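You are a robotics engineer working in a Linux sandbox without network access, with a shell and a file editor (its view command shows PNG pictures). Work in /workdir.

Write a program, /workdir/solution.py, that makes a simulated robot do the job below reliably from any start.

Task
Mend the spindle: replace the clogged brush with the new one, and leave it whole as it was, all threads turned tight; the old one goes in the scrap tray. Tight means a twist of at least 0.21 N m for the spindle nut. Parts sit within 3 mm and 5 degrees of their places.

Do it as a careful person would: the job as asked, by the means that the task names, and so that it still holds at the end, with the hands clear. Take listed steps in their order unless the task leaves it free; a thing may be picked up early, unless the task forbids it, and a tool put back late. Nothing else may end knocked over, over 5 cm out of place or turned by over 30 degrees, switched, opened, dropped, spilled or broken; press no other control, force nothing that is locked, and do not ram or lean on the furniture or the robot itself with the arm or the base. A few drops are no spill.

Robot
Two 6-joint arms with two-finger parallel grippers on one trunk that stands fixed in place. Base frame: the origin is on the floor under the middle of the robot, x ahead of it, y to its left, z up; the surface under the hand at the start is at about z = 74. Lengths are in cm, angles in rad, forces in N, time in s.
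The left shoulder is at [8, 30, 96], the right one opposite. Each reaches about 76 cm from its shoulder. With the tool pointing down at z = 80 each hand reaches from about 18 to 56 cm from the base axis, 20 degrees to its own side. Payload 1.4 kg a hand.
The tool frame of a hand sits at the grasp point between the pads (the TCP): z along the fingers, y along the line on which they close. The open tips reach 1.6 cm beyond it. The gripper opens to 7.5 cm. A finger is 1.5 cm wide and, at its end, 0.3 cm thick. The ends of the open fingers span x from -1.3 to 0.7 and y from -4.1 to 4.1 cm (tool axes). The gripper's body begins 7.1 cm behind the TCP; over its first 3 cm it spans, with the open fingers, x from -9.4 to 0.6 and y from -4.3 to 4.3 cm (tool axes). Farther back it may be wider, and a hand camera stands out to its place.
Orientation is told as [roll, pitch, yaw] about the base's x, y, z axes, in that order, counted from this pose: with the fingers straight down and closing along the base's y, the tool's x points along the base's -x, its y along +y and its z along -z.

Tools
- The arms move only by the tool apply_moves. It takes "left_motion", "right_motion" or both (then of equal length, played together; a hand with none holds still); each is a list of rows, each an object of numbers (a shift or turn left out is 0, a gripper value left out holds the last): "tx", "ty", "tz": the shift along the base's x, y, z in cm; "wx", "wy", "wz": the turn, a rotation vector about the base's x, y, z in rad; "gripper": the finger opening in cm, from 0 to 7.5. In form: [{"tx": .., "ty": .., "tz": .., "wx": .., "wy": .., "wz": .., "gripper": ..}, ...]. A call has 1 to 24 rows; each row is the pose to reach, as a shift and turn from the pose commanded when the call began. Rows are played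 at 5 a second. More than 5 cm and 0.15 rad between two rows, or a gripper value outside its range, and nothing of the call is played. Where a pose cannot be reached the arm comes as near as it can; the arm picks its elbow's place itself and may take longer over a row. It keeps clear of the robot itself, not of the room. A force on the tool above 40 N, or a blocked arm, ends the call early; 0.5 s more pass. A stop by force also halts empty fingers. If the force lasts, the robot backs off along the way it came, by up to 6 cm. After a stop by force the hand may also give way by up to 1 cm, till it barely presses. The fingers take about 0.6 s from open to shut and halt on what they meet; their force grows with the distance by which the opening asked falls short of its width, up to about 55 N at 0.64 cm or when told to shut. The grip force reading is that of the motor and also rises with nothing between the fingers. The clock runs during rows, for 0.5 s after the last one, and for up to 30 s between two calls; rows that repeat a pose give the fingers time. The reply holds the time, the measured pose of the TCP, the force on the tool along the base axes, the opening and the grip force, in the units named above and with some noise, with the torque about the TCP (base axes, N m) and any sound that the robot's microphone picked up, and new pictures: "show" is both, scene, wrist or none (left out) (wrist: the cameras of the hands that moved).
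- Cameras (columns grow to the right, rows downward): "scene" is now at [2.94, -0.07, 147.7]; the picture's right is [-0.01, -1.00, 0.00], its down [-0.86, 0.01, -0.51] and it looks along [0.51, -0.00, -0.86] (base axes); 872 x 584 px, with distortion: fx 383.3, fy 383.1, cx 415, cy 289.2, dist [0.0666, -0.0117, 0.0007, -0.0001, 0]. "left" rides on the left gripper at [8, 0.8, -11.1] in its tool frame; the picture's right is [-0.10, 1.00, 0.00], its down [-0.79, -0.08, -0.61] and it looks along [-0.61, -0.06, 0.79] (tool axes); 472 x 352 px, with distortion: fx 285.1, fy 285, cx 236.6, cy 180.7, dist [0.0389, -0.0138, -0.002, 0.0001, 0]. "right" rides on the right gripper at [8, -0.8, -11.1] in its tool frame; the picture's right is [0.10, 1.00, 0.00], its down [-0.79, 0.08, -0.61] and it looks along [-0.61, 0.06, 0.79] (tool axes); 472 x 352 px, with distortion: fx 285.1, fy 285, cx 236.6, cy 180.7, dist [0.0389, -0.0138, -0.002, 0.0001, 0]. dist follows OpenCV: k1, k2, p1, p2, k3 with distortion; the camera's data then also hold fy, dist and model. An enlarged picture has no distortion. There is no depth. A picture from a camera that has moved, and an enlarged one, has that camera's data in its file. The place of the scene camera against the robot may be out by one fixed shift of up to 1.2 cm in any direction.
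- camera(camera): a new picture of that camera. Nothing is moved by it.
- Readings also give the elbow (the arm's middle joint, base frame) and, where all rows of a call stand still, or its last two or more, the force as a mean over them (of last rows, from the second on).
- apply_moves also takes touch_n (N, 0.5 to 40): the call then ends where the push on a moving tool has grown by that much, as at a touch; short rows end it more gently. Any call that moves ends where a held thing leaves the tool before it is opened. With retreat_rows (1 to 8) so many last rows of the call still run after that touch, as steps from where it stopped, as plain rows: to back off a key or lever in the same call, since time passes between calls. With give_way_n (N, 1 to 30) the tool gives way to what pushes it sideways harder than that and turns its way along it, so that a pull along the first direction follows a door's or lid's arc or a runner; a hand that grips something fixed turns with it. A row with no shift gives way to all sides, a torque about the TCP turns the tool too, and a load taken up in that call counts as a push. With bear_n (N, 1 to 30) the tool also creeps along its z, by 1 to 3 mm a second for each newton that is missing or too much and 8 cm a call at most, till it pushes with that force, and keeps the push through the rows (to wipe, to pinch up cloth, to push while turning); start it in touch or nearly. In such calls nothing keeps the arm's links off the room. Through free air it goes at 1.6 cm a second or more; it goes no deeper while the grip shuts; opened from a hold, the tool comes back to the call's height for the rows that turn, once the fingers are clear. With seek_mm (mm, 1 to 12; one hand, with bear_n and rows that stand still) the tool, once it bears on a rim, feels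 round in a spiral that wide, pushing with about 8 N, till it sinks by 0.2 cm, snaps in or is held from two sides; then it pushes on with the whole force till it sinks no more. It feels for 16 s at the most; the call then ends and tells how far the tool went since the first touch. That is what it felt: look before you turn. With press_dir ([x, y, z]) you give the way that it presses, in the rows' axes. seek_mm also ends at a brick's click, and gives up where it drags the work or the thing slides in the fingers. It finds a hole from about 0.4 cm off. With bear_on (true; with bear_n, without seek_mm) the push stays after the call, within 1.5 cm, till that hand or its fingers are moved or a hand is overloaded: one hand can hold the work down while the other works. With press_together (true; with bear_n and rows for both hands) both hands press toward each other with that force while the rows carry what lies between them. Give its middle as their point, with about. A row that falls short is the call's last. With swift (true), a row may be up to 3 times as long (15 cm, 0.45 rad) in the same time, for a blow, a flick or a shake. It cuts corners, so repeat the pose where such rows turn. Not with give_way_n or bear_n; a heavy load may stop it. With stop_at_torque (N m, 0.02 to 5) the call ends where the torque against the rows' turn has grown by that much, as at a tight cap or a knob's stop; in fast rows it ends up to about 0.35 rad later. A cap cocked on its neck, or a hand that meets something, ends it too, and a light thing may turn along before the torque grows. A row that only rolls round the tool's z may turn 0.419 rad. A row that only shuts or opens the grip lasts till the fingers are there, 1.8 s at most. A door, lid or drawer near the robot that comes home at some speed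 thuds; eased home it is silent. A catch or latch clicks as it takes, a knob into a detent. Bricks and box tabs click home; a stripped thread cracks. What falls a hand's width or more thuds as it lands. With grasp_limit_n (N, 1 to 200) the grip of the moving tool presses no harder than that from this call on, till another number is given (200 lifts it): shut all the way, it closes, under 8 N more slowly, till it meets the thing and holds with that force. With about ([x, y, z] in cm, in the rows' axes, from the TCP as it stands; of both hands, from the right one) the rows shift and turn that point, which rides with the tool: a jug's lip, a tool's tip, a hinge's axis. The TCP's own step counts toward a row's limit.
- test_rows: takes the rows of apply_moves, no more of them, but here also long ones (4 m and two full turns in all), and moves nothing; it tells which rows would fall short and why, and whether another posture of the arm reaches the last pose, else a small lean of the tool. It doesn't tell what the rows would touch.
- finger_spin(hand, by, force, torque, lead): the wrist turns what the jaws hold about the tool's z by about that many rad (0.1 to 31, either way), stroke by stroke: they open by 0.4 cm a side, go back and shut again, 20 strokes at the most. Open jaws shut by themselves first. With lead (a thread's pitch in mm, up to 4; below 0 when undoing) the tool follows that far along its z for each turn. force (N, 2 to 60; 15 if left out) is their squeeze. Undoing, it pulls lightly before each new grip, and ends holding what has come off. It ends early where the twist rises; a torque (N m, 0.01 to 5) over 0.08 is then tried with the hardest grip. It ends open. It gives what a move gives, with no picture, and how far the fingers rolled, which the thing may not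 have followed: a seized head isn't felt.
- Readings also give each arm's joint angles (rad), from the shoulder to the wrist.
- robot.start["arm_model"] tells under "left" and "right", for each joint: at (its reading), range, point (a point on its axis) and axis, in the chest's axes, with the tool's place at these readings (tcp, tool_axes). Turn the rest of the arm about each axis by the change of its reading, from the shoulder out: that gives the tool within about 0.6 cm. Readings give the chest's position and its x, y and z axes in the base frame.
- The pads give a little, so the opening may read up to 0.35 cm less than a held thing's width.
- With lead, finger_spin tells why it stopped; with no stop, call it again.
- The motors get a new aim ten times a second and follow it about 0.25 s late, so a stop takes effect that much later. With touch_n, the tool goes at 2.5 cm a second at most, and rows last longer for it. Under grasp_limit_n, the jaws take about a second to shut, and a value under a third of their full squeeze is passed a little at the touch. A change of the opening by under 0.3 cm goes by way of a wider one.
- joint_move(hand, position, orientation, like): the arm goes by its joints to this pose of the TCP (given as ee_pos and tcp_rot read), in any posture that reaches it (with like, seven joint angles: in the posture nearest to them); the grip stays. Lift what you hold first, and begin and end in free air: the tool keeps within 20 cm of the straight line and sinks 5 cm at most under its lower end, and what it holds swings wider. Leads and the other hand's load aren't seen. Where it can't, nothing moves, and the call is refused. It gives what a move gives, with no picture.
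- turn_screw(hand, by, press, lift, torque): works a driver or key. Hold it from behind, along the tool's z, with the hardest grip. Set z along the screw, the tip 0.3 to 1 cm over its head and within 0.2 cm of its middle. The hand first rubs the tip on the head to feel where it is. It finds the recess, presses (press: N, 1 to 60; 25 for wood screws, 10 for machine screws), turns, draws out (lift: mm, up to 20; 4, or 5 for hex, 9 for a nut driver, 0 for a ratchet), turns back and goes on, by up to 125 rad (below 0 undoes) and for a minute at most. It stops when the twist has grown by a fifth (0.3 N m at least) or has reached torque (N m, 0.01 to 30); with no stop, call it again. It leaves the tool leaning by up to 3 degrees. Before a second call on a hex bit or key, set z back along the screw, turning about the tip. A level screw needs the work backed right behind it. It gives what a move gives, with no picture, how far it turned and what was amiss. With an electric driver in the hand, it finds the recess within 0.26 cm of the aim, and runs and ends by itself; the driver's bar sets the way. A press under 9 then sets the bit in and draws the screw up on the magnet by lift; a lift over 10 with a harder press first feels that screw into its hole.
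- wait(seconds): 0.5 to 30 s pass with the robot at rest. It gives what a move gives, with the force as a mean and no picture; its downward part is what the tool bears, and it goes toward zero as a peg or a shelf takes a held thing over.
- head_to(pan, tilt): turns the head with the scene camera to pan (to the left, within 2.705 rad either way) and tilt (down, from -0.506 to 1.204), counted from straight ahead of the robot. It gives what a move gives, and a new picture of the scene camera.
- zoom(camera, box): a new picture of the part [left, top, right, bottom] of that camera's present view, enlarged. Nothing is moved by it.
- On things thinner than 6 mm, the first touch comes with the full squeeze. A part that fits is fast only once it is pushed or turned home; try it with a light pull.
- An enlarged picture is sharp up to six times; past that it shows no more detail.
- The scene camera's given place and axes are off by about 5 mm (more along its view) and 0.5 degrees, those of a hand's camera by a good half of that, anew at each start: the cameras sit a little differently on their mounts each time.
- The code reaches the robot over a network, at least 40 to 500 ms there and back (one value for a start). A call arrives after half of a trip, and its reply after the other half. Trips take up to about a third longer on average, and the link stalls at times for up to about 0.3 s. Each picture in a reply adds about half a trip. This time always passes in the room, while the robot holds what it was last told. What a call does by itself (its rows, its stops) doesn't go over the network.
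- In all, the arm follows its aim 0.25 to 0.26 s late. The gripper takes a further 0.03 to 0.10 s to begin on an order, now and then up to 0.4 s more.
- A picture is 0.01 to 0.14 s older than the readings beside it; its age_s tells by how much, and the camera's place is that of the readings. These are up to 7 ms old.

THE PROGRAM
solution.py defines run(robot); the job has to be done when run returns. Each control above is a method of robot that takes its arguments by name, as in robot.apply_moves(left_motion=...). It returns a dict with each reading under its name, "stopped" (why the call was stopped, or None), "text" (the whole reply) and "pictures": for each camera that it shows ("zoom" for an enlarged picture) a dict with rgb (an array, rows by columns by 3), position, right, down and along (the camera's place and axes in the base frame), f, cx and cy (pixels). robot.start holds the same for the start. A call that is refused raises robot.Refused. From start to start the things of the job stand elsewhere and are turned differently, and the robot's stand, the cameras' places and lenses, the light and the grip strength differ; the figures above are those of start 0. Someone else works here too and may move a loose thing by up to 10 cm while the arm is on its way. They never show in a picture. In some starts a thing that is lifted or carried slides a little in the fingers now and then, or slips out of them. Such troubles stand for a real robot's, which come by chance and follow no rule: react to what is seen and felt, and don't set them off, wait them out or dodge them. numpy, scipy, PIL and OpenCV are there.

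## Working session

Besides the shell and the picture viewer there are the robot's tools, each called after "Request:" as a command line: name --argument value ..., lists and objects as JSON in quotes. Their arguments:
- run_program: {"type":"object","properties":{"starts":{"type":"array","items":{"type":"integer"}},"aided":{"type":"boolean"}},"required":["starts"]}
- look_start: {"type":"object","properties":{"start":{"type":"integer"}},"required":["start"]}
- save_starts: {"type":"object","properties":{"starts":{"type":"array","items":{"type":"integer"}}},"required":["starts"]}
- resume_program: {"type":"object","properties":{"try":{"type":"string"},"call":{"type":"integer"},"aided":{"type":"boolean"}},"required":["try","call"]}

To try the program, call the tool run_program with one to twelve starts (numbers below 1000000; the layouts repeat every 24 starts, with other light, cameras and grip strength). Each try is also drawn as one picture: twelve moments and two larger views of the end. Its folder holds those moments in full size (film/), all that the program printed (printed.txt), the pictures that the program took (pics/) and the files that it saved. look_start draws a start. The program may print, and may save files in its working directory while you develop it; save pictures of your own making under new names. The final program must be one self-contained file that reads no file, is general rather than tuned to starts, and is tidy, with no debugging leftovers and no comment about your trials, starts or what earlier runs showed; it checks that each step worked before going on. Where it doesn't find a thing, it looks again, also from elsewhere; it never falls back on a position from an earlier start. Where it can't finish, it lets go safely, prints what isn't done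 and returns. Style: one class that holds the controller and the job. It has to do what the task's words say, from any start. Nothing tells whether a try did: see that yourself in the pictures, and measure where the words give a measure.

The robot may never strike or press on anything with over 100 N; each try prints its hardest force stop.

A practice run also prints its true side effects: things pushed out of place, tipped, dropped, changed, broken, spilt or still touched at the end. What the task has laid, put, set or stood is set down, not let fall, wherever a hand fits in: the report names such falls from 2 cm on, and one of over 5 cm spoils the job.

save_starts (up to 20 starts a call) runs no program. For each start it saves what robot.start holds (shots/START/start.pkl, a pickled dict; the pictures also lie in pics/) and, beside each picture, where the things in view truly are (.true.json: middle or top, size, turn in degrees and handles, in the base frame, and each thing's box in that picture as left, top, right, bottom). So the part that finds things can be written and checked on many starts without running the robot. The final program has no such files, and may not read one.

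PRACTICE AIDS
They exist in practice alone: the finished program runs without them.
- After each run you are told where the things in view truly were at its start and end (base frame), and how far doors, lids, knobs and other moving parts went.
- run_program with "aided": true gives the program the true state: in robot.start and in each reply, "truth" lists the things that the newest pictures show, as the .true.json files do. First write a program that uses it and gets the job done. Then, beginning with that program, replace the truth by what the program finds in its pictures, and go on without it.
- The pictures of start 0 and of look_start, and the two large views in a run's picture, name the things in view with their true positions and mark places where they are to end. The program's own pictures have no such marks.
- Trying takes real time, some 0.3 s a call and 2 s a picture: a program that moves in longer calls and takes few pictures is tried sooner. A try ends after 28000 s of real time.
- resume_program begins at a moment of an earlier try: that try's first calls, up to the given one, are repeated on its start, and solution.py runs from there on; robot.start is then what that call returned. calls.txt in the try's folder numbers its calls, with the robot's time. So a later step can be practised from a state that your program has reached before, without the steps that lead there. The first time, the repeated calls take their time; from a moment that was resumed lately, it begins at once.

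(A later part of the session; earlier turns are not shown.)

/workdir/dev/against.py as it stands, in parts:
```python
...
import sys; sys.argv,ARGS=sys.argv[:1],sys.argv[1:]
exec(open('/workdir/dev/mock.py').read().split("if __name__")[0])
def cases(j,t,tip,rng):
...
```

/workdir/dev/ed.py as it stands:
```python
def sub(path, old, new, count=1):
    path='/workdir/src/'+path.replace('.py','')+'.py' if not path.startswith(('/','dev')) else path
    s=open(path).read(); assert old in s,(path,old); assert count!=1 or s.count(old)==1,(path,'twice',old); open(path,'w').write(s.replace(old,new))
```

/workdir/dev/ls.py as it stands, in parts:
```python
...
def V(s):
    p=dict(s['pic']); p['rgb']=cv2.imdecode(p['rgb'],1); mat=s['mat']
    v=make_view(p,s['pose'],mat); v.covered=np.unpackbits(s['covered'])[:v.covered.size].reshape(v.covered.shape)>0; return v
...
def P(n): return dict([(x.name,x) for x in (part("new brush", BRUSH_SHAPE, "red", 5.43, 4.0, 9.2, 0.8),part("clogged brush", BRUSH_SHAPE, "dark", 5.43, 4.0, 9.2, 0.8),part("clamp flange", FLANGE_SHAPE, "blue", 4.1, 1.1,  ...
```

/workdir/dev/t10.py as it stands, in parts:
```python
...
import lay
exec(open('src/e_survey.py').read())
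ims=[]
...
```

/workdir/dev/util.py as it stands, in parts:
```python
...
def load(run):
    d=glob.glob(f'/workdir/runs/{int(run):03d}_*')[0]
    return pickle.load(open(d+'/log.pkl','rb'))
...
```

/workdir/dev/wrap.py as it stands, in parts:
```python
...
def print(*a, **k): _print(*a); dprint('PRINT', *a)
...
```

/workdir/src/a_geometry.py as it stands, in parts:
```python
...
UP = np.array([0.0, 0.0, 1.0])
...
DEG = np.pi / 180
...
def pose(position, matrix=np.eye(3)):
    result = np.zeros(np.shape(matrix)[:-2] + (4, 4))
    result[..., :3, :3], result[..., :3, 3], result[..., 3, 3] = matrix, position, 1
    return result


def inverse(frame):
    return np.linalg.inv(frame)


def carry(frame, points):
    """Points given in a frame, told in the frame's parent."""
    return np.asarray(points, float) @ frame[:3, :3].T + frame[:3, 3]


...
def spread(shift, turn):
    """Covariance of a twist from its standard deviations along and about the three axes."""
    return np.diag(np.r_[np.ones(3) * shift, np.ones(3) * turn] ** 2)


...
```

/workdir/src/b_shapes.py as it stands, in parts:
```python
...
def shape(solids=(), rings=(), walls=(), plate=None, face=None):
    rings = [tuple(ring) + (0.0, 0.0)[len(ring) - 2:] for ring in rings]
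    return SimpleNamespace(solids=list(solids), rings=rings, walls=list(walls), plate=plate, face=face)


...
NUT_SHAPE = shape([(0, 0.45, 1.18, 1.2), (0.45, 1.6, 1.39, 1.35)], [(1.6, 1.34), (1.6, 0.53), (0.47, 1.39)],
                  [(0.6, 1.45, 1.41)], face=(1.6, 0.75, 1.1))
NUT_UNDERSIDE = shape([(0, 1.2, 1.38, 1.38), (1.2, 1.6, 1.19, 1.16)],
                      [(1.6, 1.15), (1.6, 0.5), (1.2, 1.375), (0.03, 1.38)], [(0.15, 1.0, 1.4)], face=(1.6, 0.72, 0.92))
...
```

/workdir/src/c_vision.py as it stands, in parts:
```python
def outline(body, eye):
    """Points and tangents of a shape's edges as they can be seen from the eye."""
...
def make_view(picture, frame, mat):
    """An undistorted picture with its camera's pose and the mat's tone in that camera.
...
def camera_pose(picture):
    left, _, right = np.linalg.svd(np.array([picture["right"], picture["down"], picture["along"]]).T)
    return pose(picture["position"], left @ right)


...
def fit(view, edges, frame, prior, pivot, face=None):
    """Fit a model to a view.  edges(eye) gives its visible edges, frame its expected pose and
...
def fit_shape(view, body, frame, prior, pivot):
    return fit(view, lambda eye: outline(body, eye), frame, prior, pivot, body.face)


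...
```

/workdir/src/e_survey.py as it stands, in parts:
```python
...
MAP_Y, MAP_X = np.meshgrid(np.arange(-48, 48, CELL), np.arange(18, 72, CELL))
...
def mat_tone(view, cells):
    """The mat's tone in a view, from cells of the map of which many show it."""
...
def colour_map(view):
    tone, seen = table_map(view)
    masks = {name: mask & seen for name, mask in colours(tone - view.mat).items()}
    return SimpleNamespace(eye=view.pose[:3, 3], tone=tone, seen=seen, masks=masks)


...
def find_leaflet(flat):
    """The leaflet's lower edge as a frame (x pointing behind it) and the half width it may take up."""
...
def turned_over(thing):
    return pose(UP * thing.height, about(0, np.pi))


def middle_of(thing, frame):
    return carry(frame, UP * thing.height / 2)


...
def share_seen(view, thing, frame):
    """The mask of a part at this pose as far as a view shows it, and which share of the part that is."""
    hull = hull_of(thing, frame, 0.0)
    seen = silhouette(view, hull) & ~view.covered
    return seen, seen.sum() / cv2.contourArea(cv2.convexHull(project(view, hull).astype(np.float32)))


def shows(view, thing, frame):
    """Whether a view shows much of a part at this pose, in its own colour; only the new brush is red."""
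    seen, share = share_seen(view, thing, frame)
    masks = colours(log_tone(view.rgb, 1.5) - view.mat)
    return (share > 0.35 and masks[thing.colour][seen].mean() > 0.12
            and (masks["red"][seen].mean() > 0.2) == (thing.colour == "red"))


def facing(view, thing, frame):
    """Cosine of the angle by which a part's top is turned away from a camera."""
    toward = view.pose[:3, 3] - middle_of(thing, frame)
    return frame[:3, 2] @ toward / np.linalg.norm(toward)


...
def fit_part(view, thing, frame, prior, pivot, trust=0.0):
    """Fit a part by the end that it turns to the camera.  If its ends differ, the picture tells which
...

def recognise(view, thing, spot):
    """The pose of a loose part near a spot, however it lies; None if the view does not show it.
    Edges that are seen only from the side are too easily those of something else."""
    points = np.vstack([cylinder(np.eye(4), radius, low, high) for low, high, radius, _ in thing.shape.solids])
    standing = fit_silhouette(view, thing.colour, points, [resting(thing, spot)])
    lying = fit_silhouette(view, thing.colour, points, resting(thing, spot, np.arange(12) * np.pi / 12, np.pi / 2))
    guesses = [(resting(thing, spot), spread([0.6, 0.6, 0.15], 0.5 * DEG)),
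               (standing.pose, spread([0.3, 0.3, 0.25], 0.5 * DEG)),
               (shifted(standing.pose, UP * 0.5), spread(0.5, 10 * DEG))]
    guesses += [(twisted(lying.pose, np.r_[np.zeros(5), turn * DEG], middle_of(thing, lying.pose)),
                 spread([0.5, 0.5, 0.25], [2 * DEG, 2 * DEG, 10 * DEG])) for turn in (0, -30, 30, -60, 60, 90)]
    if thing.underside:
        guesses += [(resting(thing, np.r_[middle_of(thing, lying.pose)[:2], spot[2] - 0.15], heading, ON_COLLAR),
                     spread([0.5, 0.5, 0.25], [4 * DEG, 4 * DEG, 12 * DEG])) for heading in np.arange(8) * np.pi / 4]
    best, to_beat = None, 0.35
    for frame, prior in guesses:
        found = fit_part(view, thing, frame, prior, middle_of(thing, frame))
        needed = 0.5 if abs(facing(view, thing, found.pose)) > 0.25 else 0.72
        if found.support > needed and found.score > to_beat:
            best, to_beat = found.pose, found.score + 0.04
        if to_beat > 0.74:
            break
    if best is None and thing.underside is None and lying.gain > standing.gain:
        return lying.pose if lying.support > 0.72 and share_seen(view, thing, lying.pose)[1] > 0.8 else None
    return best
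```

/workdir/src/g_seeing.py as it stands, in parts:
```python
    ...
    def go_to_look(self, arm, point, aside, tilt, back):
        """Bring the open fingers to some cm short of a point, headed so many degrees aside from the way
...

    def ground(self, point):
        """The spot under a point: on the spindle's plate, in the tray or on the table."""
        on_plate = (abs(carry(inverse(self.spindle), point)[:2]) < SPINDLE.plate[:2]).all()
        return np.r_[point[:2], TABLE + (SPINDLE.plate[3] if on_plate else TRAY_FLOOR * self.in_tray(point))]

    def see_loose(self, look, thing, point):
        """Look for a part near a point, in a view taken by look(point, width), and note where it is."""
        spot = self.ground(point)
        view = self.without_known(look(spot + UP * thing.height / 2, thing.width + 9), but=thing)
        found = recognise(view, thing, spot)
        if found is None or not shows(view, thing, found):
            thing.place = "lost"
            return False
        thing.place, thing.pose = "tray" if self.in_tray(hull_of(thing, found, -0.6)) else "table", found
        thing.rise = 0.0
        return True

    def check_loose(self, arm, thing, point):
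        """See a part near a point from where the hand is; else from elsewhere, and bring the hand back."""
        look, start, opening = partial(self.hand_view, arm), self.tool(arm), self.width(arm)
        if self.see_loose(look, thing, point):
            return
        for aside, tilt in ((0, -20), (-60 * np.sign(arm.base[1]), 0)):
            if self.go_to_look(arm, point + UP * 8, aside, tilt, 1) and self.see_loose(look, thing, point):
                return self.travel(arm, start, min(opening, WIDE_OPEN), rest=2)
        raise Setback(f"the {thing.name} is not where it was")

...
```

```bash
cd /workdir && cut -c1-170 runs/023_start41/dev.txt | grep -v "^$" | head -120; cat dev/ls.py; cat dev/wrap.py
```

```text
   #1 t=None STOPPED=None TEXT ['taken']
   #2 t=None STOPPED=None TEXT ['taken']
#2 t=464.4 free_hands []
#2 t=464.4 survey []
   fit0 #3 learn_mount sup 0.93 n 76 d [-0.5  -0.21  0.34] deg [ 0.05 -0.02 -0.01] sd [0.01 0.01 0.02] [0.14 0.16 0.2 ]
   fit1 #4 learn_mount sup 0.85 n 76 d [ 0.01 -0.19 -0.08] deg [ 0.08 -0.1  -0.11] sd [0.02 0.01 0.02] [0.14 0.17 0.21]
   fit2 #7 find_spindle sup 0.82 n 398 d [-0.19 -0.06  0.19] deg [ 0.22 -0.61 -0.3 ] sd [0.03 0.01 0.04] [0.03 0.04 0.06]
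   silhouette #9 yellow sup 0.88 [51.41 26.67 74.  ] yaw 99 {'name': 'scrap tray', 'centre': [51.3, 25.8, 75.6], 'size': [13.0, 12.0, 3.2], 'yaw': -81.0, 'tilt': 0, 'foot
   silhouette #10 dark sup 0.34 [ 60.27 -43.58  74.  ] yaw -6 False
   silhouette #10 dark sup 0.33 [ 62.16 -41.99  76.72] yaw 63 False
   fit3 #10 fit_part sup 0.29 n 70 d [-1.67 -0.6  -0.02] deg [-0.19  0.07  0.  ] sd [0.11 0.09 0.14] [0.43 0.44 0.5 ]
   fit4 #10 fit_part sup 0.15 n 70 d [-0.64  0.57 -0.59] deg [ 0.06 -0.15 -0.  ] sd [0.15 0.12 0.19] [0.49 0.49 0.5 ]
   fit5 #10 fit_part sup 0.26 n 70 d [-1.56 -1.43  0.32] deg [-11.89 -13.33  -0.11] sd [0.25 0.21 0.29] [2.71 2.62 9.51]
   fit6 #10 fit_part sup 0.24 n 50 d [ 0.89 -1.21  0.39] deg [  2.62  -1.93 -10.41] sd [0.2  0.15 0.22] [1.46 1.72 1.07]
   fit7 #10 fit_part sup 0.14 n 50 d [ 1.14 -1.06  0.39] deg [ 0.07 -0.07 12.11] sd [0.18 0.15 0.22] [1.44 1.47 0.45]
   fit8 #10 fit_part sup 0.17 n 70 d [ 1.25 -1.52  0.54] deg [2.48 0.48 7.64] sd [0.22 0.15 0.22] [1.45 1.98 2.  ]
   fit9 #10 fit_part sup 0.24 n 55 d [ 0.84 -1.16  0.42] deg [-0.88  2.85 14.61] sd [0.17 0.15 0.21] [1.93 1.06 0.78]
   fit10 #10 fit_part sup 0.18 n 70 d [-1.2  -1.32 -0.03] deg [-0.61 -0.49  5.97] sd [0.18 0.16 0.22] [1.75 1.84 2.17]
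   fit11 #10 fit_part sup 0.14 n 70 d [-1.05 -0.79 -0.08] deg [-0.05 -0.07 -9.64] sd [0.18 0.18 0.22] [1.9  1.83 2.61]
  #10 see_loose clogged brush False lost rise 0.00  ([51.5, 25.9, 76.4], 0)
   silhouette #11 dark sup 0.70 [51.76 27.03 74.4 ] yaw -3 False
   silhouette #11 dark sup 0.72 [50.49 28.85 77.12] yaw 106 False
   fit12 #11 fit_part sup 0.74 n 70 d [-0.48 -0.49 -0.08] deg [-0.42  0.07  0.  ] sd [0.1  0.06 0.14] [0.42 0.39 0.5 ]
   shows clogged brush True seen 1.01 grey 0.67 dark 0.61 white 0.08 yellow 0.13
  #11 see_loose clogged brush True tray rise 0.00 (array([51.58, 26.84, 76.32]), 'tip 0') ([51.5, 25.9, 76.4], 0)
   silhouette #12 grey sup 0.43 [52.14 19.37 74.  ] yaw 11 False
   silhouette #12 grey sup 0.48 [52.3  20.13 75.38] yaw 108 False
   fit13 #12 fit_part sup 0.10 n 92 d [ 2.01 -0.15  0.08] deg [ 0.08  0.03 -0.  ] sd [0.11 0.04 0.15] [0.49 0.49 0.5 ]
   fit14 #12 fit_part sup 0.10 n 128 d [-1.87 -0.62 -0.09] deg [0.03 0.01 0.  ] sd [0.1  0.04 0.15] [0.46 0.49 0.5 ]
   fit15 #12 fit_part sup 0.11 n 120 d [1.68 0.99 0.09] deg [-0.02 -0.05  0.03] sd [0.11 0.05 0.14] [0.47 0.47 0.5 ]
   fit16 #12 fit_part sup 0.11 n 91 d [-0.67 -0.53 -0.39] deg [ 0.03 -0.02 -0.  ] sd [0.14 0.06 0.21] [0.48 0.49 0.5 ]
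   fit17 #12 fit_part sup 0.11 n 129 d [-0.53 -0.45 -0.32] deg [ 0.08  0.03 -0.  ] sd [0.14 0.06 0.21] [0.45 0.49 0.5 ]
   fit18 #12 fit_part sup 0.13 n 129 d [-0.73  0.01 -0.32] deg [ 0.12 -0.01 -0.02] sd [0.14 0.06 0.21] [0.45 0.48 0.5 ]
   fit19 #12 fit_part sup 0.13 n 92 d [-0.93 -0.63 -0.83] deg [  7.29 -10.97   0.14] sd [0.25 0.1  0.38] [2.58 3.7  9.72]
   fit20 #12 fit_part sup 0.11 n 120 d [-0.72 -0.52 -0.58] deg [ 0.26  3.92 -0.01] sd [0.25 0.11 0.39] [1.51 2.55 9.97]
   fit21 #12 fit_part sup 0.11 n 128 d [ 1.15 -0.99  0.34] deg [ 3.2  -1.   14.45] sd [0.27 0.17 0.35] [1.89 3.59 8.83]
   fit22 #12 fit_part sup 0.14 n 58 d [-1.66  1.45 -0.17] deg [ 0.51  0.34 16.04] sd [0.15 0.06 0.23] [1.47 1.77 0.96]
   fit23 #12 fit_part sup 0.00 n 115 d [-1.7   1.42 -0.16] deg [ 5.65  1.18 -7.31] sd [0.16 0.06 0.23] [0.59 1.96 0.46]
   fit24 #12 fit_part sup 0.19 n 115 d [-1.18 -0.88 -0.19] deg [ -3.93  -0.32 -31.68] sd [0.15 0.06 0.23] [0.49 2.   0.64]
   fit25 #12 fit_part sup 0.16 n 91 d [0.54 0.66 0.11] deg [-1.42  0.28  0.46] sd [0.16 0.06 0.22] [1.08 1.97 0.9 ]
   fit26 #12 fit_part sup 0.18 n 115 d [0.12 1.43 0.13] deg [-0.89  0.03  9.83] sd [0.16 0.06 0.23] [0.59 2.   0.57]
   fit27 #12 fit_part sup 0.00 n 114 d [1.66 1.22 0.37] deg [ 2.56  0.18 17.55] sd [0.16 0.06 0.22] [0.51 1.99 0.53]
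   fit28 #12 fit_part sup 0.16 n 90 d [1.54 1.69 0.36] deg [-0.47 -0.96 16.13] sd [0.16 0.07 0.23] [1.84 1.14 1.23]
   fit29 #12 fit_part sup 0.11 n 114 d [-1.08 -0.68 -0.24] deg [-0.06 -0.11 14.26] sd [0.16 0.06 0.23] [1.86 1.4  1.06]
   fit30 #12 fit_part sup 0.20 n 115 d [2.22 0.79 0.43] deg [ 0.96  0.16 15.68] sd [0.17 0.07 0.22] [1.96 1.01 0.81]
   fit31 #12 fit_part sup 0.16 n 91 d [-0.23  0.24 -0.02] deg [-0.59  0.54 -0.54] sd [0.15 0.07 0.23] [1.66 1.73 1.08]
   fit32 #12 fit_part sup 0.13 n 114 d [-0.85 -0.32 -0.17] deg [ -0.42   0.53 -10.85] sd [0.15 0.07 0.23] [1.79 1.63 0.99]
   fit33 #12 fit_part sup 0.17 n 115 d [1.11 0.01 0.19] deg [-0.81  0.69  5.97] sd [0.16 0.07 0.23] [1.49 1.74 0.9 ]
   fit34 #12 fit_part sup 0.11 n 91 d [-1.05 -0.71 -0.22] deg [-0.03  0.39 17.26] sd [0.16 0.06 0.23] [2.   1.58 1.28]
   fit35 #12 fit_part sup 0.11 n 116 d [-1.5  -0.77 -0.28] deg [-0.03  0.26 19.73] sd [0.15 0.06 0.23] [1.99 1.49 1.12]
   fit36 #12 fit_part sup 0.11 n 114 d [ 0.88 -1.25  0.02] deg [-0.1   0.05 -3.59] sd [0.15 0.05 0.22] [2.   1.64 1.18]
   fit37 #12 fit_part sup 0.11 n 91 d [-1.36 -0.74 -0.26] deg [ -0.01   0.06 -11.31] sd [0.15 0.06 0.23] [1.99 1.5  1.25]
   fit38 #12 fit_part sup 0.11 n 116 d [-1.48 -0.77 -0.27] deg [-0.1   0.63 -9.29] sd [0.15 0.06 0.23] [1.99 1.53 1.1 ]
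   fit39 #12 fit_part sup 0.11 n 114 d [ 1.2  -1.26  0.09] deg [-0.18  0.4  -4.72] sd [0.16 0.06 0.23] [2.   1.62 1.17]
   fit40 #12 fit_part sup 0.12 n 92 d [-1.53 -0.78 -0.31] deg [ 0.8  -1.31  9.93] sd [0.15 0.06 0.23] [3.91 2.73 2.53]
   fit41 #12 fit_part sup 0.11 n 129 d [-1.54 -0.65 -0.3 ] deg [ 0.37 -1.62  4.35] sd [0.15 0.06 0.23] [3.94 1.9  2.28]
   fit42 #12 fit_part sup 0.11 n 129 d [ 1.36 -1.14  0.16] deg [-2.9   2.58 -0.02] sd [0.17 0.09 0.22] [3.84 2.51 2.54]
   fit43 #12 fit_part sup 0.16 n 92 d [1.74 0.16 0.3 ] deg [-0.92  0.79 -2.26] sd [0.16 0.07 0.23] [3.1  2.96 2.62]
   fit44 #12 fit_part sup 0.15 n 129 d [-0.79 -0.05 -0.13] deg [  0.84  -3.23 -15.71] sd [0.15 0.06 0.23] [3.54 2.3  2.08]
   fit45 #12 fit_part sup 0.17 n 128 d [1.95 0.69 0.38] deg [ -5.49   2.33 -10.65] sd [0.17 0.13 0.22] [3.33 2.15 2.81]
   fit46 #12 fit_part sup 0.18 n 91 d [-1.48  0.12 -0.24] deg [ 8.   -1.08 -5.44] sd [0.15 0.07 0.23] [1.24 3.95 2.02]
   fit47 #12 fit_part sup 0.17 n 118 d [-0.24  0.07 -0.07] deg [ -4.74   0.13 -11.02] sd [0.15 0.07 0.23] [1.22 3.84 2.94]
   fit48 #12 fit_part sup 0.16 n 118 d [ 1.1  -0.35  0.13] deg [ -8.55   2.46 -12.42] sd [0.16 0.11 0.23] [1.54 3.68 2.52]
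   fit49 #12 fit_part sup 0.16 n 90 d [1.87 0.6  0.4 ] deg [  1.22  -0.13 -13.22] sd [0.17 0.07 0.23] [2.23 3.4  2.32]
   fit50 #12 fit_part sup 0.15 n 115 d [1.4  0.2  0.26] deg [ -4.76  -4.2  -11.45] sd [0.16 0.07 0.23] [2.32 3.31 2.92]
   fit51 #12 fit_part sup 0.18 n 114 d [1.08 0.43 0.25] deg [-1.69 -2.79  2.14] sd [0.16 0.11 0.22] [2.21 3.21 2.43]
   fit52 #12 fit_part sup 0.11 n 91 d [-1.52 -1.83 -0.34] deg [ 0.59  3.5  -5.08] sd [0.15 0.05 0.23] [3.94 1.93 2.27]
   fit53 #12 fit_part sup 0.12 n 115 d [-0.3  -1.89 -0.16] deg [ 0.7   5.65 -4.88] sd [0.15 0.05 0.23] [3.95 1.81 1.94]
   fit54 #12 fit_part sup 0.11 n 115 d [ 1.64 -0.07  0.29] deg [-0.96  4.35  1.81] sd [0.17 0.08 0.23] [3.9  1.93 1.92]
   fit55 #12 fit_part sup 0.06 n 91 d [-1.56 -1.7  -0.35] deg [-2.4   3.29 -5.4 ] sd [0.16 0.06 0.23] [3.23 2.84 2.22]
   fit56 #12 fit_part sup 0.08 n 114 d [-1.57 -1.83 -0.36] deg [ -0.43   3.07 -18.27] sd [0.15 0.05 0.23] [3.66 2.49 2.29]
   fit57 #12 fit_part sup 0.09 n 114 d [-2.74  1.79 -0.17] deg [ 1.37 -4.98 11.03] sd [0.14 0.07 0.23] [2.46 3.1  2.21]
   fit58 #12 fit_part sup 0.03 n 91 d [-0.12  0.39  0.04] deg [-3.16 -1.89 16.78] sd [0.16 0.07 0.23] [1.29 3.78 1.98]
   fit59 #12 fit_part sup 0.00 n 114 d [1.07 0.56 0.25] deg [ 0.74 -0.2   4.26] sd [0.16 0.06 0.23] [0.56 3.92 2.29]
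   fit60 #12 fit_part sup 0.00 n 115 d [0.65 0.28 0.12] deg [-6.97 -0.75 -9.29] sd [0.16 0.07 0.23] [0.68 3.94 1.38]
   fit61 #12 fit_part sup 0.10 n 91 d [-1.29 -0.24 -0.23] deg [-2.59 -1.8  -5.1 ] sd [0.16 0.06 0.23] [2.66 3.13 2.18]
   fit62 #12 fit_part sup 0.17 n 117 d [-0.7  1.8  0. ] deg [ 0.27 -1.   12.89] sd [0.15 0.06 0.22] [3.4  2.3  2.31]
   fit63 #12 fit_part sup 0.20 n 116 d [-1.75  1.92 -0.22] deg [ 5.1   0.32 10.97] sd [0.15 0.08 0.22] [3.17 2.52 2.43]
  #12 see_loose spindle nut False lost rise 0.00  ([47.6, -2.8, 75.4], 61)
   silhouette #13 grey sup 0.31 [45.54 24.43 74.4 ] yaw 7 False
   silhouette #13 grey sup 0.35 [44.83 24.28 75.78] yaw 155 False
   fit64 #13 fit_part sup 0.21 n 78 d [1.75 1.6  0.1 ] deg [-0.02  0.04  0.  ] sd [0.09 0.06 0.15] [0.48 0.46 0.5 ]
   fit65 #13 fit_part sup 0.01 n 129 d [-0.12 -0.9  -0.05] deg [ 0.13 -0.02  0.  ] sd [0.08 0.05 0.14] [0.41 0.41 0.5 ]
   fit66 #13 fit_part sup 0.22 n 129 d [-1.05  0.82  0.02] deg [0.28 0.37 0.04] sd [0.08 0.06 0.14] [0.42 0.43 0.5 ]
   fit67 #13 fit_part sup 0.07 n 91 d [ 0.02 -0.76 -0.22] deg [ 0.22  0.13 -0.  ] sd [0.12 0.06 0.2 ] [0.46 0.46 0.5 ]
   fit68 #13 fit_part sup 0.08 n 128 d [ 0.13 -0.7  -0.11] deg [ 0.37 -0.23 -0.  ] sd [0.11 0.06 0.19] [0.43 0.43 0.5 ]
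   fit69 #13 fit_part sup 0.07 n 128 d [0.14 0.07 0.06] deg [ 0.3  -0.26  0.  ] sd [0.11 0.06 0.19] [0.43 0.43 0.5 ]
   fit70 #13 fit_part sup 0.09 n 91 d [ 0.07 -0.72 -0.72] deg [ 2.58  9.37 -0.02] sd [0.2  0.11 0.34] [1.84 1.   9.86]
   fit71 #13 fit_part sup 0.11 n 128 d [ 0.1  -0.71 -0.58] deg [ 6.77  3.21 -0.01] sd [0.19 0.1  0.32] [1.09 1.45 9.92]
   fit72 #13 fit_part sup 0.28 n 115 d [0.88 0.2  0.6 ] deg [-7.81 32.41  4.24] sd [0.2  0.11 0.32] [6.47 1.26 7.36]
   fit73 #13 fit_part sup 0.23 n 91 d [ 1.03 -0.69  0.17] deg [ 0.54  2.58 14.25] sd [0.13 0.07 0.23] [1.96 0.66 0.64]
   fit74 #13 fit_part sup 0.09 n 116 d [0.46 1.22 0.17] deg [ 0.03 -0.56 29.18] sd [0.12 0.07 0.22] [2.   0.55 0.55]
   fit75 #13 fit_part sup 0.12 n 116 d [-0.63  0.11 -0.01] deg [-0.15  1.45 18.82] sd [0.13 0.07 0.22] [1.98 0.65 0.78]
   fit76 #13 fit_part sup 0.25 n 91 d [-0.64 -1.79 -0.18] deg [-0.57 -0.35 -3.67] sd [0.14 0.08 0.23] [1.23 1.76 0.85]
   fit77 #13 fit_part sup 0.28 n 82 d [-0.81 -1.34 -0.17] deg [ 0.72  0.39 -6.63] sd [0.14 0.08 0.23] [1.42 1.85 0.82]
   fit78 #13 fit_part sup 0.25 n 82 d [-0.22  0.33  0.08] deg [ 1.26  0.82 -3.07] sd [0.14 0.08 0.23] [1.42 1.85 0.85]
   fit79 #13 fit_part sup 0.23 n 91 d [ 1.04 -0.69  0.15] deg [  0.51   2.81 -15.48] sd [0.13 0.07 0.23] [1.97 0.65 0.64]
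   fit80 #13 fit_part sup 0.13 n 116 d [0.44 1.21 0.21] deg [ 0.07 -0.86  0.03] sd [0.12 0.08 0.22] [1.99 0.55 0.57]
   fit81 #13 fit_part sup 0.11 n 116 d [-0.63  0.11 -0.01] deg [-0.13  1.32 18.48] sd [0.13 0.07 0.22] [1.98 0.66 0.78]
   fit82 #13 fit_part sup 0.22 n 91 d [ 0.9  -0.4   0.15] deg [-1.48 -0.79 24.22] sd [0.14 0.07 0.23] [1.06 1.77 0.67]
   fit83 #13 fit_part sup 0.15 n 115 d [ 1.16 -0.83  0.11] deg [-1.87 -0.18  1.31] sd [0.13 0.07 0.23] [0.93 1.99 0.86]
   fit84 #13 fit_part sup 0.16 n 114 d [-1.57 -0.83 -0.31] deg [ 1.56  0.95 -1.98] sd [0.14 0.08 0.23] [1.05 1.8  0.67]
   fit85 #13 fit_part sup 0.14 n 91 d [0.9  0.02 0.01] deg [ 0.4  -0.83 -9.1 ] sd [0.13 0.07 0.22] [1.83 1.   0.76]
   fit86 #13 fit_part sup 0.12 n 116 d [0.51 1.21 0.17] deg [ -0.08   0.22 -14.74] sd [0.12 0.08 0.22] [1.89 0.88 0.63]
   fit87 #13 fit_part sup 0.10 n 114 d [-0.34  1.26 -0.  ] deg [ 0.27 -0.61 -2.14] sd [0.12 0.07 0.21] [1.85 0.97 0.64]
   fit88 #13 fit_part sup 0.18 n 91 d [-1.69  0.33 -0.22] deg [-1.52  0.57  4.72] sd [0.13 0.08 0.23] [1.35 1.92 1.26]
   fit89 #13 fit_part sup 0.17 n 116 d [-1.67 -0.19 -0.27] deg [-0.14  0.04 10.32] sd [0.13 0.08 0.23] [1.31 1.96 1.13]
   fit90 #13 fit_part sup 0.16 n 116 d [-0.02 -0.35 -0.03] deg [-2.43  0.56  6.76] sd [0.14 0.08 0.23] [1.27 1.96 1.09]
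   fit91 #13 fit_part sup 0.21 n 91 d [-0.25 -0.46 -0.15] deg [-0.05  4.03  6.43] sd [0.14 0.08 0.22] [3.88 1.18 2.75]
   fit92 #13 fit_part sup 0.17 n 119 d [ 0.91 -0.63  0.06] deg [ -0.13 -11.8   -0.57] sd [0.13 0.07 0.22] [3.98 0.74 1.4 ]
   fit93 #13 fit_part sup 0.17 n 118 d [ 1.25 -0.13  0.12] deg [ -0.7  -15.65  -5.96] sd [0.13 0.07 0.22] [3.97 0.75 1.41]
   fit94 #13 fit_part sup 0.11 n 91 d [ 0.38 -0.01  0.05] deg [ 4.42 -6.4  -7.7 ] sd [0.12 0.07 0.21] [3.23 2.51 1.68]
   fit95 #13 fit_part sup 0.10 n 128 d [0.43 1.15 0.13] deg [  1.52  -6.44 -21.91] sd [0.12 0.07 0.21] [3.7  1.62 1.86]
   fit96 #13 fit_part sup 0.20 n 118 d [ 0.59 -0.42  0.04] deg [ -1.11  -5.6  -35.94] sd [0.13 0.07 0.22] [3.98 0.75 1.36]
   fit97 #13 fit_part sup 0.20 n 91 d [0.64 0.46 0.25] deg [-0.86  0.01  0.31] sd [0.13 0.07 0.22] [0.99 3.93 2.4 ]
   fit98 #13 fit_part sup 0.17 n 116 d [0.88 0.29 0.09] deg [0.87 0.48 6.64] sd [0.12 0.07 0.21] [0.99 3.92 2.15]
   fit99 #13 fit_part sup 0.18 n 116 d [ 0.23 -0.26 -0.06] deg [1.29 0.91 6.02] sd [0.12 0.08 0.21] [1.   3.89 2.17]
   fit100 #13 fit_part sup 0.11 n 91 d [-0.47  0.93 -0.09] deg [-1.39 -0.41 16.84] sd [0.13 0.08 0.22] [3.49 1.88 2.25]
   fit101 #13 fit_part sup 0.09 n 115 d [-0.47  0.85 -0.07] deg [  5.24   2.56 -12.79] sd [0.13 0.08 0.22] [2.13 3.39 1.69]
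   fit102 #13 fit_part sup 0.09 n 115 d [ 0.16  0.89 -0.04] deg [-3.74 -5.89 -7.71] sd [0.13 0.08 0.21] [3.18 2.27 2.9 ]
from util import *
exec(''.join(open(p).read() for p in sorted(glob.glob('/workdir/src/[a-f]_*.py'))))
S=pickle.load(open('/tmp/loose.pkl','rb'))
def V(s):
    p=dict(s['pic']); p['rgb']=cv2.imdecode(p['rgb'],1); mat=s['mat']
    v=make_view(p,s['pose'],mat); v.covered=np.unpackbits(s['covered'])[:v.covered.size].reshape(v.covered.shape)>0; return v
def near(s): return s['truth'] is not None and np.linalg.norm(np.array(s['truth']['centre'][:2])-s['spot'][:2])<2.5 and s['truth']['centre'][2]<78
def P(n): return dict([(x.name,x) for x in (part("new brush", BRUSH_SHAPE, "red", 5.43, 4.0, 9.2, 0.8),part("clogged brush", BRUSH_SHAPE, "dark", 5.43, 4.0, 9.2, 0.8),part("clamp flange", FLANGE_SHAPE, "blue", 4.1, 1.1, 13.2, 0.35),part("spindle nut", NUT_SHAPE, "grey", 2.75, 1.6, 14.3, 0.4, underside=NUT_UNDERSIDE))])[n]


# ======================= DEV ONLY =======================
import pickle, time, traceback, sys, os
np.set_printoptions(precision=2, suppress=True, linewidth=200)
LOG = []; FITS = []
_DEV = open('dev.txt', 'w'); _print = print
def dprint(*a, **k): _print(*a, file=_DEV, flush=True)
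def print(*a, **k): _print(*a); dprint('PRINT', *a)
class Spy:
    def __init__(s, robot):
        s._r = robot; s.start = robot.start; s.Refused = robot.Refused; s.n = 0; s.last = dict(robot.start)
    def __getattr__(s, name):
        def call(**kw):
            r = getattr(s._r, name)(**kw); s.n += 1; s.last.update(r)
            e = {k: v for k, v in s.last.items() if k not in ('pictures', 'arm_model')}
            e['call'] = name; e['kw'] = kw; e['n'] = s.n
            e['pics'] = {c: dict(p) for c, p in (r.get('pictures') or {}).items()}
            LOG.append(e)
            if name != 'zoom':
                x = [l for l in r['text'].split('\n') if l and not l.startswith(('left_', 'right_', 'chest', 'head', 'time', 'truth', 'left joints', 'right joints'))]
                if x or r['stopped']: dprint('   #%d t=%s STOPPED=%s TEXT %s' % (s.n, r.get('time_s'), r['stopped'], x))
            return r
        return call
_fit = fit
def fit(view, edges, frame, prior, pivot, *a):
    r = _fit(view, edges, frame, prior, pivot, *a)
    f = sys._getframe(1)
    if f.f_code.co_name == 'fit_shape': body = f.f_locals['body']; f = f.f_back
    else: body = None
    while f.f_code.co_name.startswith('<'): f = f.f_back
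    who = f.f_code.co_name
    px, n, _ = edge_geometry(view, edges, r.pose, r.pose[:3, 3])
    w = nearest_edges(view, px, n, 1.0)[1] if len(px) else []
    FITS.append(dict(who=who, n=len(LOG), px=px, w=w, covered=np.packbits(view.covered), pose=view.pose, f=view.f, centre=view.centre,
                     pic=[i for i, e in enumerate(LOG) for p in e['pics'].values() if p['rgb'] is view.rgb or (p['rgb'].shape == view.rgb.shape and p['f'] == view.f and np.array_equal(p['rgb'], view.rgb))][-1],
                     frame=frame, prior=prior, pivot=pivot, mat=view.mat, body=body and vars(body), res=vars(r), tool=getattr(view, 'tool', None), reading=getattr(view, 'reading', None)))
    dprint('   fit%d #%d %s sup %.2f n %d d %s deg %s sd %s %s' % (len(FITS) - 1, len(LOG), who, r.support, len(px), r.twist[:3], r.twist[3:] / DEG, np.sqrt(np.diag(r.cov))[:3], np.sqrt(np.diag(r.cov))[3:] / DEG))
    return r
def truth(name):
    t = LOG[-1].get('truth') if LOG else None
    t = t['things'] if isinstance(t, dict) else t
    for x in t or ():
        if x['name'] == name: return x
def show(job, arm, tag=''):
    L = job.readings; h = arm.name; T = job.tool(arm)
    dprint('  #%d' % len(LOG), tag, 't', L['time_s'], 'tip', carry(T, FINGERTIP) - job.spindle[:3, 3], 'rot', L[h + '_tcp_rot'], 'F', L[h + '_contact_force'], 'T', L[h + '_wrist_torque'], 'w', L[h + '_grip_width'], L[h + '_grip_force'])
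def dev_run(robot, body):
    t = time.time(); c = time.process_time()
    try: body(Spy(robot))
    except Exception as e: traceback.print_exc(file=_DEV); print('CRASH', repr(e), traceback.format_tb(e.__traceback__)[-1][-200:])
    finally:
        print('DEV real %.0f s cpu %.0f s calls %d' % (time.time() - t, time.process_time() - c, len(LOG)))
        for e in LOG:
            for p in e['pics'].values(): p['rgb'] = cv2.imencode('.png', p['rgb'])[1]
        pickle.dump(dict(log=LOG, fits=FITS, start={k: v for k, v in robot.start.items() if k != 'pictures'}), open('log.pkl', 'wb'))

def _trace(name, after=False):
    f = getattr(SpindleJob, name)
    def g(self, *a, **k):
        d = [getattr(x, 'name', x if isinstance(x, (str, int, float)) else '.') for x in a]
        if not after: dprint('#%d t=%s %s %s' % (len(LOG), self.readings['time_s'], name, d))
        r = f(self, *a, **k)
        if after:
            arm = a[0]; extra = ''
            if arm.held is not None and arm.grip is not None:
                H = self.tool(arm) @ arm.grip; extra = ' held %s lean %s' % (H[:3, 3] - self.spindle[:3, 3], H[:2, 2] / DEG)
                t = truth(arm.held.name)
                if t: extra += ' true %s %s' % (t['centre'], t['tilt'])
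            show(self, arm, '%s %s -> %s%s' % (name, d[1:], r if isinstance(r, (float, str, bool)) else '', extra)) if self.spindle is not None else None
        return r
    setattr(SpindleJob, name, g)
for _n in 'survey search move unscrew screw_down slide_on set_down put_aside put_in_tray reach_for draw_out free_hands fasten withdraw'.split(): _trace(_n)
for _n in 'glide nudge swing shut_hand inspect_grip'.split(): _trace(_n, True)
def _seen(name):
    f = getattr(SpindleJob, name)
    def g(self, a, thing, *b):
        r = f(self, a, thing, *b); t = truth(thing.name)
        dprint('  #%d' % len(LOG), name, thing.name, r, thing.place, 'rise %.2f' % thing.rise,
               (middle_of(thing, thing.pose), 'tip %.0f' % (np.arccos(np.clip(thing.pose[2, 2], -1, 1)) / DEG)) if r and name == 'see_loose' else '', t and (t['centre'], t['tilt']))
        return r
    setattr(SpindleJob, name, g)
_seen('see_loose'); _seen('see_on_shaft')
_sil = fit_silhouette
def fit_silhouette(view, colour, *a):
    r = _sil(view, colour, *a); dprint('   silhouette #%d' % len(LOG), colour, 'sup %.2f' % r.support, r.pose[:3, 3], 'yaw %.0f' % (np.arctan2(r.pose[1, 0], r.pose[0, 0]) / DEG), colour == 'yellow' and truth('scrap tray')); return r
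_shows = shows
def shows(view, thing, frame):
    hull = hull_of(thing, frame, 0.0); seen = silhouette(view, hull) & ~view.covered
    red = colours(log_tone(view.rgb, 1.5) - view.mat)["red"]; area = cv2.contourArea(cv2.convexHull(project(view, hull).astype(np.float32)))
    r = _shows(view, thing, frame); dprint('   shows', thing.name, r, 'seen %.2f' % (seen.sum() / area), ' '.join('%s %.2f' % (k, (seen & m).sum() / max(1, seen.sum())) for k, m in colours(log_tone(view.rgb, 1.5) - view.mat).items() if (seen & m).sum() > .03 * seen.sum())); return r
_bare = SpindleJob.mat_is_bare
def _b(self, arm, spot):
    r = _bare(self, arm, spot); dprint('   bare #%d' % len(LOG), r, spot); return r
SpindleJob.mat_is_bare = _b
```

```bash
cd /workdir && grep -E "see_loose|PRINT|^#|shows" runs/023_start41/dev.txt | cut -c1-150 | awk '!/False lost/ || 1' | head -70; python dev/mkset.py 21 22 23
```

```text
#2 t=464.4 free_hands []
#2 t=464.4 survey []
  #10 see_loose clogged brush False lost rise 0.00  ([51.5, 25.9, 76.4], 0)
   shows clogged brush True seen 1.01 grey 0.67 dark 0.61 white 0.08 yellow 0.13
  #11 see_loose clogged brush True tray rise 0.00 (array([51.58, 26.84, 76.32]), 'tip 0') ([51.5, 25.9, 76.4], 0)
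  #12 see_loose spindle nut False lost rise 0.00  ([47.6, -2.8, 75.4], 61)
  #13 see_loose spindle nut False lost rise 0.00  ([47.6, -2.8, 75.4], 61)
  #14 see_loose spindle nut False lost rise 0.00  ([47.6, -2.8, 75.4], 61)
  #15 see_loose spindle nut False lost rise 0.00  ([47.6, -2.8, 75.4], 61)
#15 t=466.3 search ['spindle nut']
   shows spindle nut True seen 0.97 mat 0.12 grey 0.81 dark 0.48 white 0.45 red 0.03
  #28 see_loose spindle nut True table rise 0.00 (array([47.46, -1.72, 75.26]), 'tip 61') ([47.6, -2.8, 75.4], 61)
#28 t=564.5 move ['spindle nut', True]
#28 t=564.5 reach_for ['spindle nut', '.']
  #37 see_loose spindle nut False lost rise 0.00  ([47.6, -2.8, 75.4], 61)
  #39 see_loose spindle nut False lost rise 0.00  ([47.6, -2.8, 75.4], 61)
  #41 see_loose spindle nut False lost rise 0.00  ([47.6, -2.8, 75.4], 61)
PRINT Setback: the spindle nut is not where it was.
#41 t=626.6 free_hands []
#41 t=626.6 survey []
  #45 see_loose clogged brush False lost rise 0.00  ([51.5, 25.9, 76.4], 0)
   shows clogged brush True seen 1.01 grey 0.67 dark 0.60 white 0.08 yellow 0.13
  #46 see_loose clogged brush True tray rise 0.00 (array([51.58, 26.84, 76.32]), 'tip 0') ([51.5, 25.9, 76.4], 0)
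  #47 see_loose spindle nut False lost rise 0.00  ([47.6, -2.8, 75.4], 61)
  #48 see_loose spindle nut False lost rise 0.00  ([47.6, -2.8, 75.4], 61)
  #49 see_loose spindle nut False lost rise 0.00  ([47.6, -2.8, 75.4], 61)
  #50 see_loose spindle nut False lost rise 0.00  ([47.6, -2.8, 75.4], 61)
#50 t=642.9 search ['spindle nut']
  #57 see_loose spindle nut False lost rise 0.00  ([47.6, -2.8, 75.4], 61)
  #58 see_loose spindle nut False lost rise 0.00  ([47.6, -2.8, 75.4], 61)
  #59 see_loose spindle nut False lost rise 0.00  ([47.6, -2.8, 75.4], 61)
   shows spindle nut False seen 0.25 mat 0.08 grey 0.85 dark 0.04 white 0.82 red 0.04
  #62 see_loose spindle nut False lost rise 0.00  ([47.6, -2.8, 75.4], 61)
  #63 see_loose spindle nut False lost rise 0.00  ([47.6, -2.8, 75.4], 61)
   shows spindle nut False seen 0.21 mat 0.07 grey 0.87 dark 0.04 white 0.83 red 0.04
  #64 see_loose spindle nut False lost rise 0.00  ([47.6, -2.8, 75.4], 61)
  #67 see_loose spindle nut False lost rise 0.00  ([47.6, -2.8, 75.4], 61)
  #68 see_loose spindle nut False lost rise 0.00  ([47.6, -2.8, 75.4], 61)
  #69 see_loose spindle nut False lost rise 0.00  ([47.6, -2.8, 75.4], 61)
  #70 see_loose spindle nut False lost rise 0.00  ([47.6, -2.8, 75.4], 61)
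  #73 see_loose spindle nut False lost rise 0.00  ([47.6, -2.8, 75.4], 61)
  #74 see_loose spindle nut False lost rise 0.00  ([47.6, -2.8, 75.4], 61)
  #77 see_loose spindle nut False lost rise 0.00  ([47.6, -2.8, 75.4], 61)
  #80 see_loose spindle nut False lost rise 0.00  ([47.6, -2.8, 75.4], 61)
  #81 see_loose spindle nut False lost rise 0.00  ([47.6, -2.8, 75.4], 61)
  #82 see_loose spindle nut False lost rise 0.00  ([47.6, -2.8, 75.4], 61)
  #85 see_loose spindle nut False lost rise 0.00  ([47.6, -2.8, 75.4], 61)
  #86 see_loose spindle nut False lost rise 0.00  ([47.6, -2.8, 75.4], 61)
  #87 see_loose spindle nut False lost rise 0.00  ([47.6, -2.8, 75.4], 61)
  #88 see_loose spindle nut False lost rise 0.00  ([47.6, -2.8, 75.4], 61)
  #91 see_loose spindle nut False lost rise 0.00  ([47.6, -2.8, 75.4], 61)
  #92 see_loose spindle nut False lost rise 0.00  ([47.6, -2.8, 75.4], 61)
  #93 see_loose spindle nut False lost rise 0.00  ([47.6, -2.8, 75.4], 61)
  #96 see_loose spindle nut False lost rise 0.00  ([47.6, -2.8, 75.4], 61)
  #97 see_loose spindle nut False lost rise 0.00  ([47.6, -2.8, 75.4], 61)
  #98 see_loose spindle nut False lost rise 0.00  ([47.6, -2.8, 75.4], 61)
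  #99 see_loose spindle nut False lost rise 0.00  ([47.6, -2.8, 75.4], 61)
  #102 see_loose spindle nut False lost rise 0.00  ([47.6, -2.8, 75.4], 61)
  #103 see_loose spindle nut False lost rise 0.00  ([47.6, -2.8, 75.4], 61)
  #104 see_loose spindle nut False lost rise 0.00  ([47.6, -2.8, 75.4], 61)
  #105 see_loose spindle nut False lost rise 0.00  ([47.6, -2.8, 75.4], 61)
  #108 see_loose spindle nut False lost rise 0.00  ([47.6, -2.8, 75.4], 61)
  #109 see_loose spindle nut False lost rise 0.00  ([47.6, -2.8, 75.4], 61)
  #110 see_loose spindle nut False lost rise 0.00  ([47.6, -2.8, 75.4], 61)
  #113 see_loose spindle nut False lost rise 0.00  ([47.6, -2.8, 75.4], 61)
   shows spindle nut True seen 0.36 grey 1.00 white 0.99
  #114 see_loose spindle nut True table rise 0.00 (array([62.77, -5.36, 75.49]), 'tip 90') ([47.6, -2.8, 75.4], 61)
#114 t=1155.6 move ['spindle nut', True]
#114 t=1155.6 draw_out ['spindle nut']
PRINT Setback: no hand can get at the spindle nut.
804
```

```bash
cd /workdir && cat > dev/lean2.py <<'EOF'
from ls import *
D={s['tag']:s for s in S}
th=P('spindle nut'); s=D['023:41#28']; r=recognise(V(s),th,s['spot']); print(r, middle_of(th,r))
for t in ('023:41#37','023:41#39','023:41#41','023:41#14','023:41#49','023:41#48','023:41#13'):
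    s=D[t]; v=V(s)
    f=fit_part(v,th,r,spread([.6,.6,.3],4*DEG),middle_of(th,r),trust=0.3)
    print(t,s['spot'].round(1),'sup %.2f score %.2f facing %.2f'%(f.support,f.score,facing(v,th,f.pose)),middle_of(th,f.pose).round(2),f.pose[:3,2].round(2),shows(v,th,f.pose))
EOF
cd dev && python lean2.py
```

```text
[[-0.371  0.635  0.678 46.922]
 [-0.311 -0.772  0.554 -2.164]
 [ 0.875 -0.005  0.484 74.872]
 [ 0.     0.     0.     1.   ]] [47.464 -1.721 75.259]
023:41#37 [47.5 -1.7 74. ] sup 0.05 score -0.37 facing 0.05 [47.56 -1.5  75.21] [-0.65 -0.53 -0.54] True
023:41#39 [47.5 -1.7 74. ] sup 0.00 score -0.30 facing 0.03 [49.88 -1.77 75.62] [-0.66 -0.44 -0.61] True
023:41#41 [47.5 -1.7 74. ] sup 0.60 score 0.85 facing 0.20 [47.43 -1.85 75.52] [0.68 0.56 0.47] True
023:41#14 [47.9 -2.1 74. ] sup 0.00 score 0.25 facing 0.07 [47.43 -1.91 75.46] [0.68 0.55 0.48] True
023:41#49 [60.7 18.1 74. ] sup 0.00 score 0.30 facing 0.08 [47.46 -1.72 75.26] [0.68 0.55 0.48] False
023:41#48 [53.1 19.5 74. ] sup 0.00 score 0.30 facing 0.08 [47.46 -1.72 75.26] [0.68 0.55 0.48] False
023:41#13 [45.5 26.1 74.4] sup 0.00 score 0.30 facing 0.08 [47.46 -1.72 75.26] [0.68 0.55 0.48] False
```

```bash
cd /workdir && cat > dev/lean2.py <<'EOF'
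from ls import *
D={s['tag']:s for s in S}
th=P('spindle nut'); s=D['023:41#28']; r=recognise(V(s),th,s['spot'])
for t in ('023:41#37','023:41#39','023:41#41','023:41#14','023:41#15'):
    s=D[t]; v=V(s)
    for nm,b,fr in (('top',NUT_SHAPE,r),('under',NUT_UNDERSIDE,r@turned_over(th))):
        f=fit(v,lambda eye: outline(b,eye),fr,spread([.6,.6,.3],4*DEG),middle_of(th,r))
        print(t,nm,s['spot'].round(1),'sup %.2f facing %.2f'%(f.support,facing(v,th,f.pose)),middle_of(th,f.pose).round(2),f.pose[:3,2].round(2),shows(v,th,f.pose))
EOF
cd dev && python lean2.py
```

```text
023:41#37 top [47.5 -1.7 74. ] sup 0.54 facing -0.09 [47.52 -1.97 75.51] [0.68 0.54 0.5 ] True
023:41#37 under [47.5 -1.7 74. ] sup 0.58 facing 0.13 [47.61 -1.9  75.37] [-0.69 -0.56 -0.47] True
023:41#39 top [47.5 -1.7 74. ] sup 0.52 facing -0.10 [47.13 -2.12 75.43] [0.67 0.57 0.48] True
023:41#39 under [47.5 -1.7 74. ] sup 0.57 facing 0.12 [47.24 -2.04 75.24] [-0.69 -0.56 -0.46] True
023:41#41 top [47.5 -1.7 74. ] sup 0.61 facing 0.20 [47.43 -1.85 75.52] [0.68 0.56 0.47] True
023:41#41 under [47.5 -1.7 74. ] sup 0.73 facing -0.19 [47.45 -1.82 75.53] [-0.69 -0.56 -0.46] True
023:41#14 top [47.9 -2.1 74. ] sup 0.73 facing 0.02 [47.44 -1.95 75.34] [0.71 0.56 0.43] True
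023:41#14 under [47.9 -2.1 74. ] sup 0.76 facing -0.06 [47.5  -1.9  75.39] [-0.69 -0.56 -0.47] True
023:41#15 top [60.7 18.1 74. ] sup 0.00 facing 0.08 [47.46 -1.72 75.26] [0.68 0.55 0.48] False
023:41#15 under [60.7 18.1 74. ] sup 0.00 facing -0.08 [47.46 -1.72 75.26] [-0.68 -0.55 -0.48] False
```

```bash
cd /workdir && cat dev/ed.py && cat > /tmp/e1.py <<'EOF'
import sys; sys.path.insert(0,'/workdir/dev')
from ed import sub
sub('e_survey','''def recognise(view, thing, spot):
    """The pose of a loose part near a spot, however it lies; None if the view does not show it.
    Edges that are seen only from the side are too easily those of something else."""
''','''def follow(view, thing, spot):
    """The pose of a part that lies near a spot as it was last seen, side on to the camera; else None."""
    if thing.pose is None or np.linalg.norm(middle_of(thing, thing.pose) - spot) > thing.width:
        return None
    sides = shape(thing.shape.solids, thing.shape.rings, thing.shape.walls)
    found = fit_shape(view, sides, thing.pose, spread([0.6, 0.6, 0.3], 4 * DEG), middle_of(thing, thing.pose))
    return found.pose if found.support > 0.48 and abs(facing(view, thing, found.pose)) < 0.25 else None


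def recognise(view, thing, spot):
    """The pose of a loose part near a spot, however it lies; None if the view does not show it.
    Edges that are seen only from the side are too easily those of something else."""
''')
sub('e_survey','''    if best is None and thing.underside is None and lying.gain > standing.gain:
        return lying.pose if lying.support > 0.72 and share_seen(view, thing, lying.pose)[1] > 0.8 else None
    return best''','''    if best is not None:
        return best
    if thing.underside is None and lying.gain > standing.gain and lying.support > 0.72:
        if share_seen(view, thing, lying.pose)[1] > 0.8:
            return lying.pose
    return follow(view, thing, spot)''')
sub('g_seeing','''    def ground(self, point):''','''    def on_leaflet(self, point):
        if self.leaflet is None:
            return False
        depth, aside, _ = carry(inverse(self.leaflet.pose), point)
        return depth > 0 and abs(aside) < self.leaflet.half

    def ground(self, point):''')
sub('g_seeing','''        if found is None or not shows(view, thing, found):
            thing.place = "lost"
            return False
        thing.place, thing.pose = "tray"''','''        if found is None or not shows(view, thing, found) or self.on_leaflet(middle_of(thing, found)):
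            thing.place = "lost"
            return False
        thing.place, thing.pose = "tray"''')
sub('g_seeing','''        for aside, tilt in ((0, -20), (-60 * np.sign(arm.base[1]), 0)):
            if self.go_to_look(arm, point + UP * 8, aside, tilt, 1) and''','''        for stance in ((0, -20, 1), (-60 * np.sign(arm.base[1]), 0, 1), (0, 25, 7)):
            if self.go_to_look(arm, point + UP * 8, *stance) and''')
EOF
python /tmp/e1.py && cat > dev/lf.py <<'EOF'
from util import *
exec(''.join(open(p).read() for p in sorted(glob.glob('/workdir/src/[a-f]_*.py'))))
for d in sorted(glob.glob('/workdir/runs/023_*')+glob.glob('/workdir/runs/022_*')):
    D=pickle.load(open(d+'/log.pkl','rb')); L=D['log']
    w=dict(min([q for e in L for q in e['pics'].values() if e['kw'].get('camera')=='scene'][:8],key=lambda q:q['f'])); w['rgb']=cv2.imdecode(w['rgb'],1)
    v=make_view(w,camera_pose(w),None); v.mat=mat_tone(v,np.hypot(MAP_X-38,MAP_Y/2)<14); lf=find_leaflet(colour_map(v))
    t=L[5]['truth']; t=t['things'] if isinstance(t,dict) else t
    print(d[-11:],lf.pose[:2,3].round(1),'%.0f'%(np.arctan2(lf.pose[1,0],lf.pose[0,0])/DEG),lf.half,carry(inverse(lf.pose),[62.77,-5.36,75]).round(1),[(x['centre'],x['yaw']) for x in t if 'lea' in x['name'] or 'manual' in x['name'] or 'sheet' in x['name']])
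EOF
cd dev && python lf.py
```

```text
def sub(path, old, new, count=1):
    path='/workdir/src/'+path.replace('.py','')+'.py' if not path.startswith(('/','dev')) else path
    s=open(path).read(); assert old in s,(path,old); assert count!=1 or s.count(old)==1,(path,'twice',old); open(path,'w').write(s.replace(old,new))
022_start31 [49.6 13.5] 7 21.502320661995462 [ 10.8 -20.3   1. ] [([57.6, 14.0, 87.3], -83.0)]
022_start32 [ 58.2 -11.4] 6 22.509649827012296 [5.2 5.5 1. ] []
022_start33 [57.5 14.6] -3 22.121770085165576 [  6.3 -19.7   1. ] []
022_start34 [61.1  2.5] -4 21.977742944661838 [ 2.2 -7.7  1. ] []
022_start35 [51.6 -2.8] -7 22.102465608087435 [11.4 -1.2  1. ] []
022_start36 [54.7  2.3] 11 21.959370648376193 [ 6.5 -9.   1. ] []
022_start37 [ 47.6 -14.1] -4 21.679729810868473 [14.5  9.8  1. ] [([57.7, -14.6, 87.3], -94.0)]
022_start38 [50.3  7. ] 5 21.814002071566595 [ 11.4 -13.4   1. ] []
022_start39 [ 53.6 -12.4] 0 22.1675 [9.2 7.  1. ] []
022_start40 [60.2  6.4] -4 22.312119545126755 [  3.4 -11.5   1. ] []
022_start41 [62.2 -0.8] 2 22.77176007927418 [ 0.4 -4.6  1. ] []
022_start42 [57.1  4. ] -5 21.959382823652437 [ 6.4 -8.8  1. ] []
023_start41 [62.2  0. ] 2 22.085313402745832 [ 0.4 -5.4  1. ] []
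```

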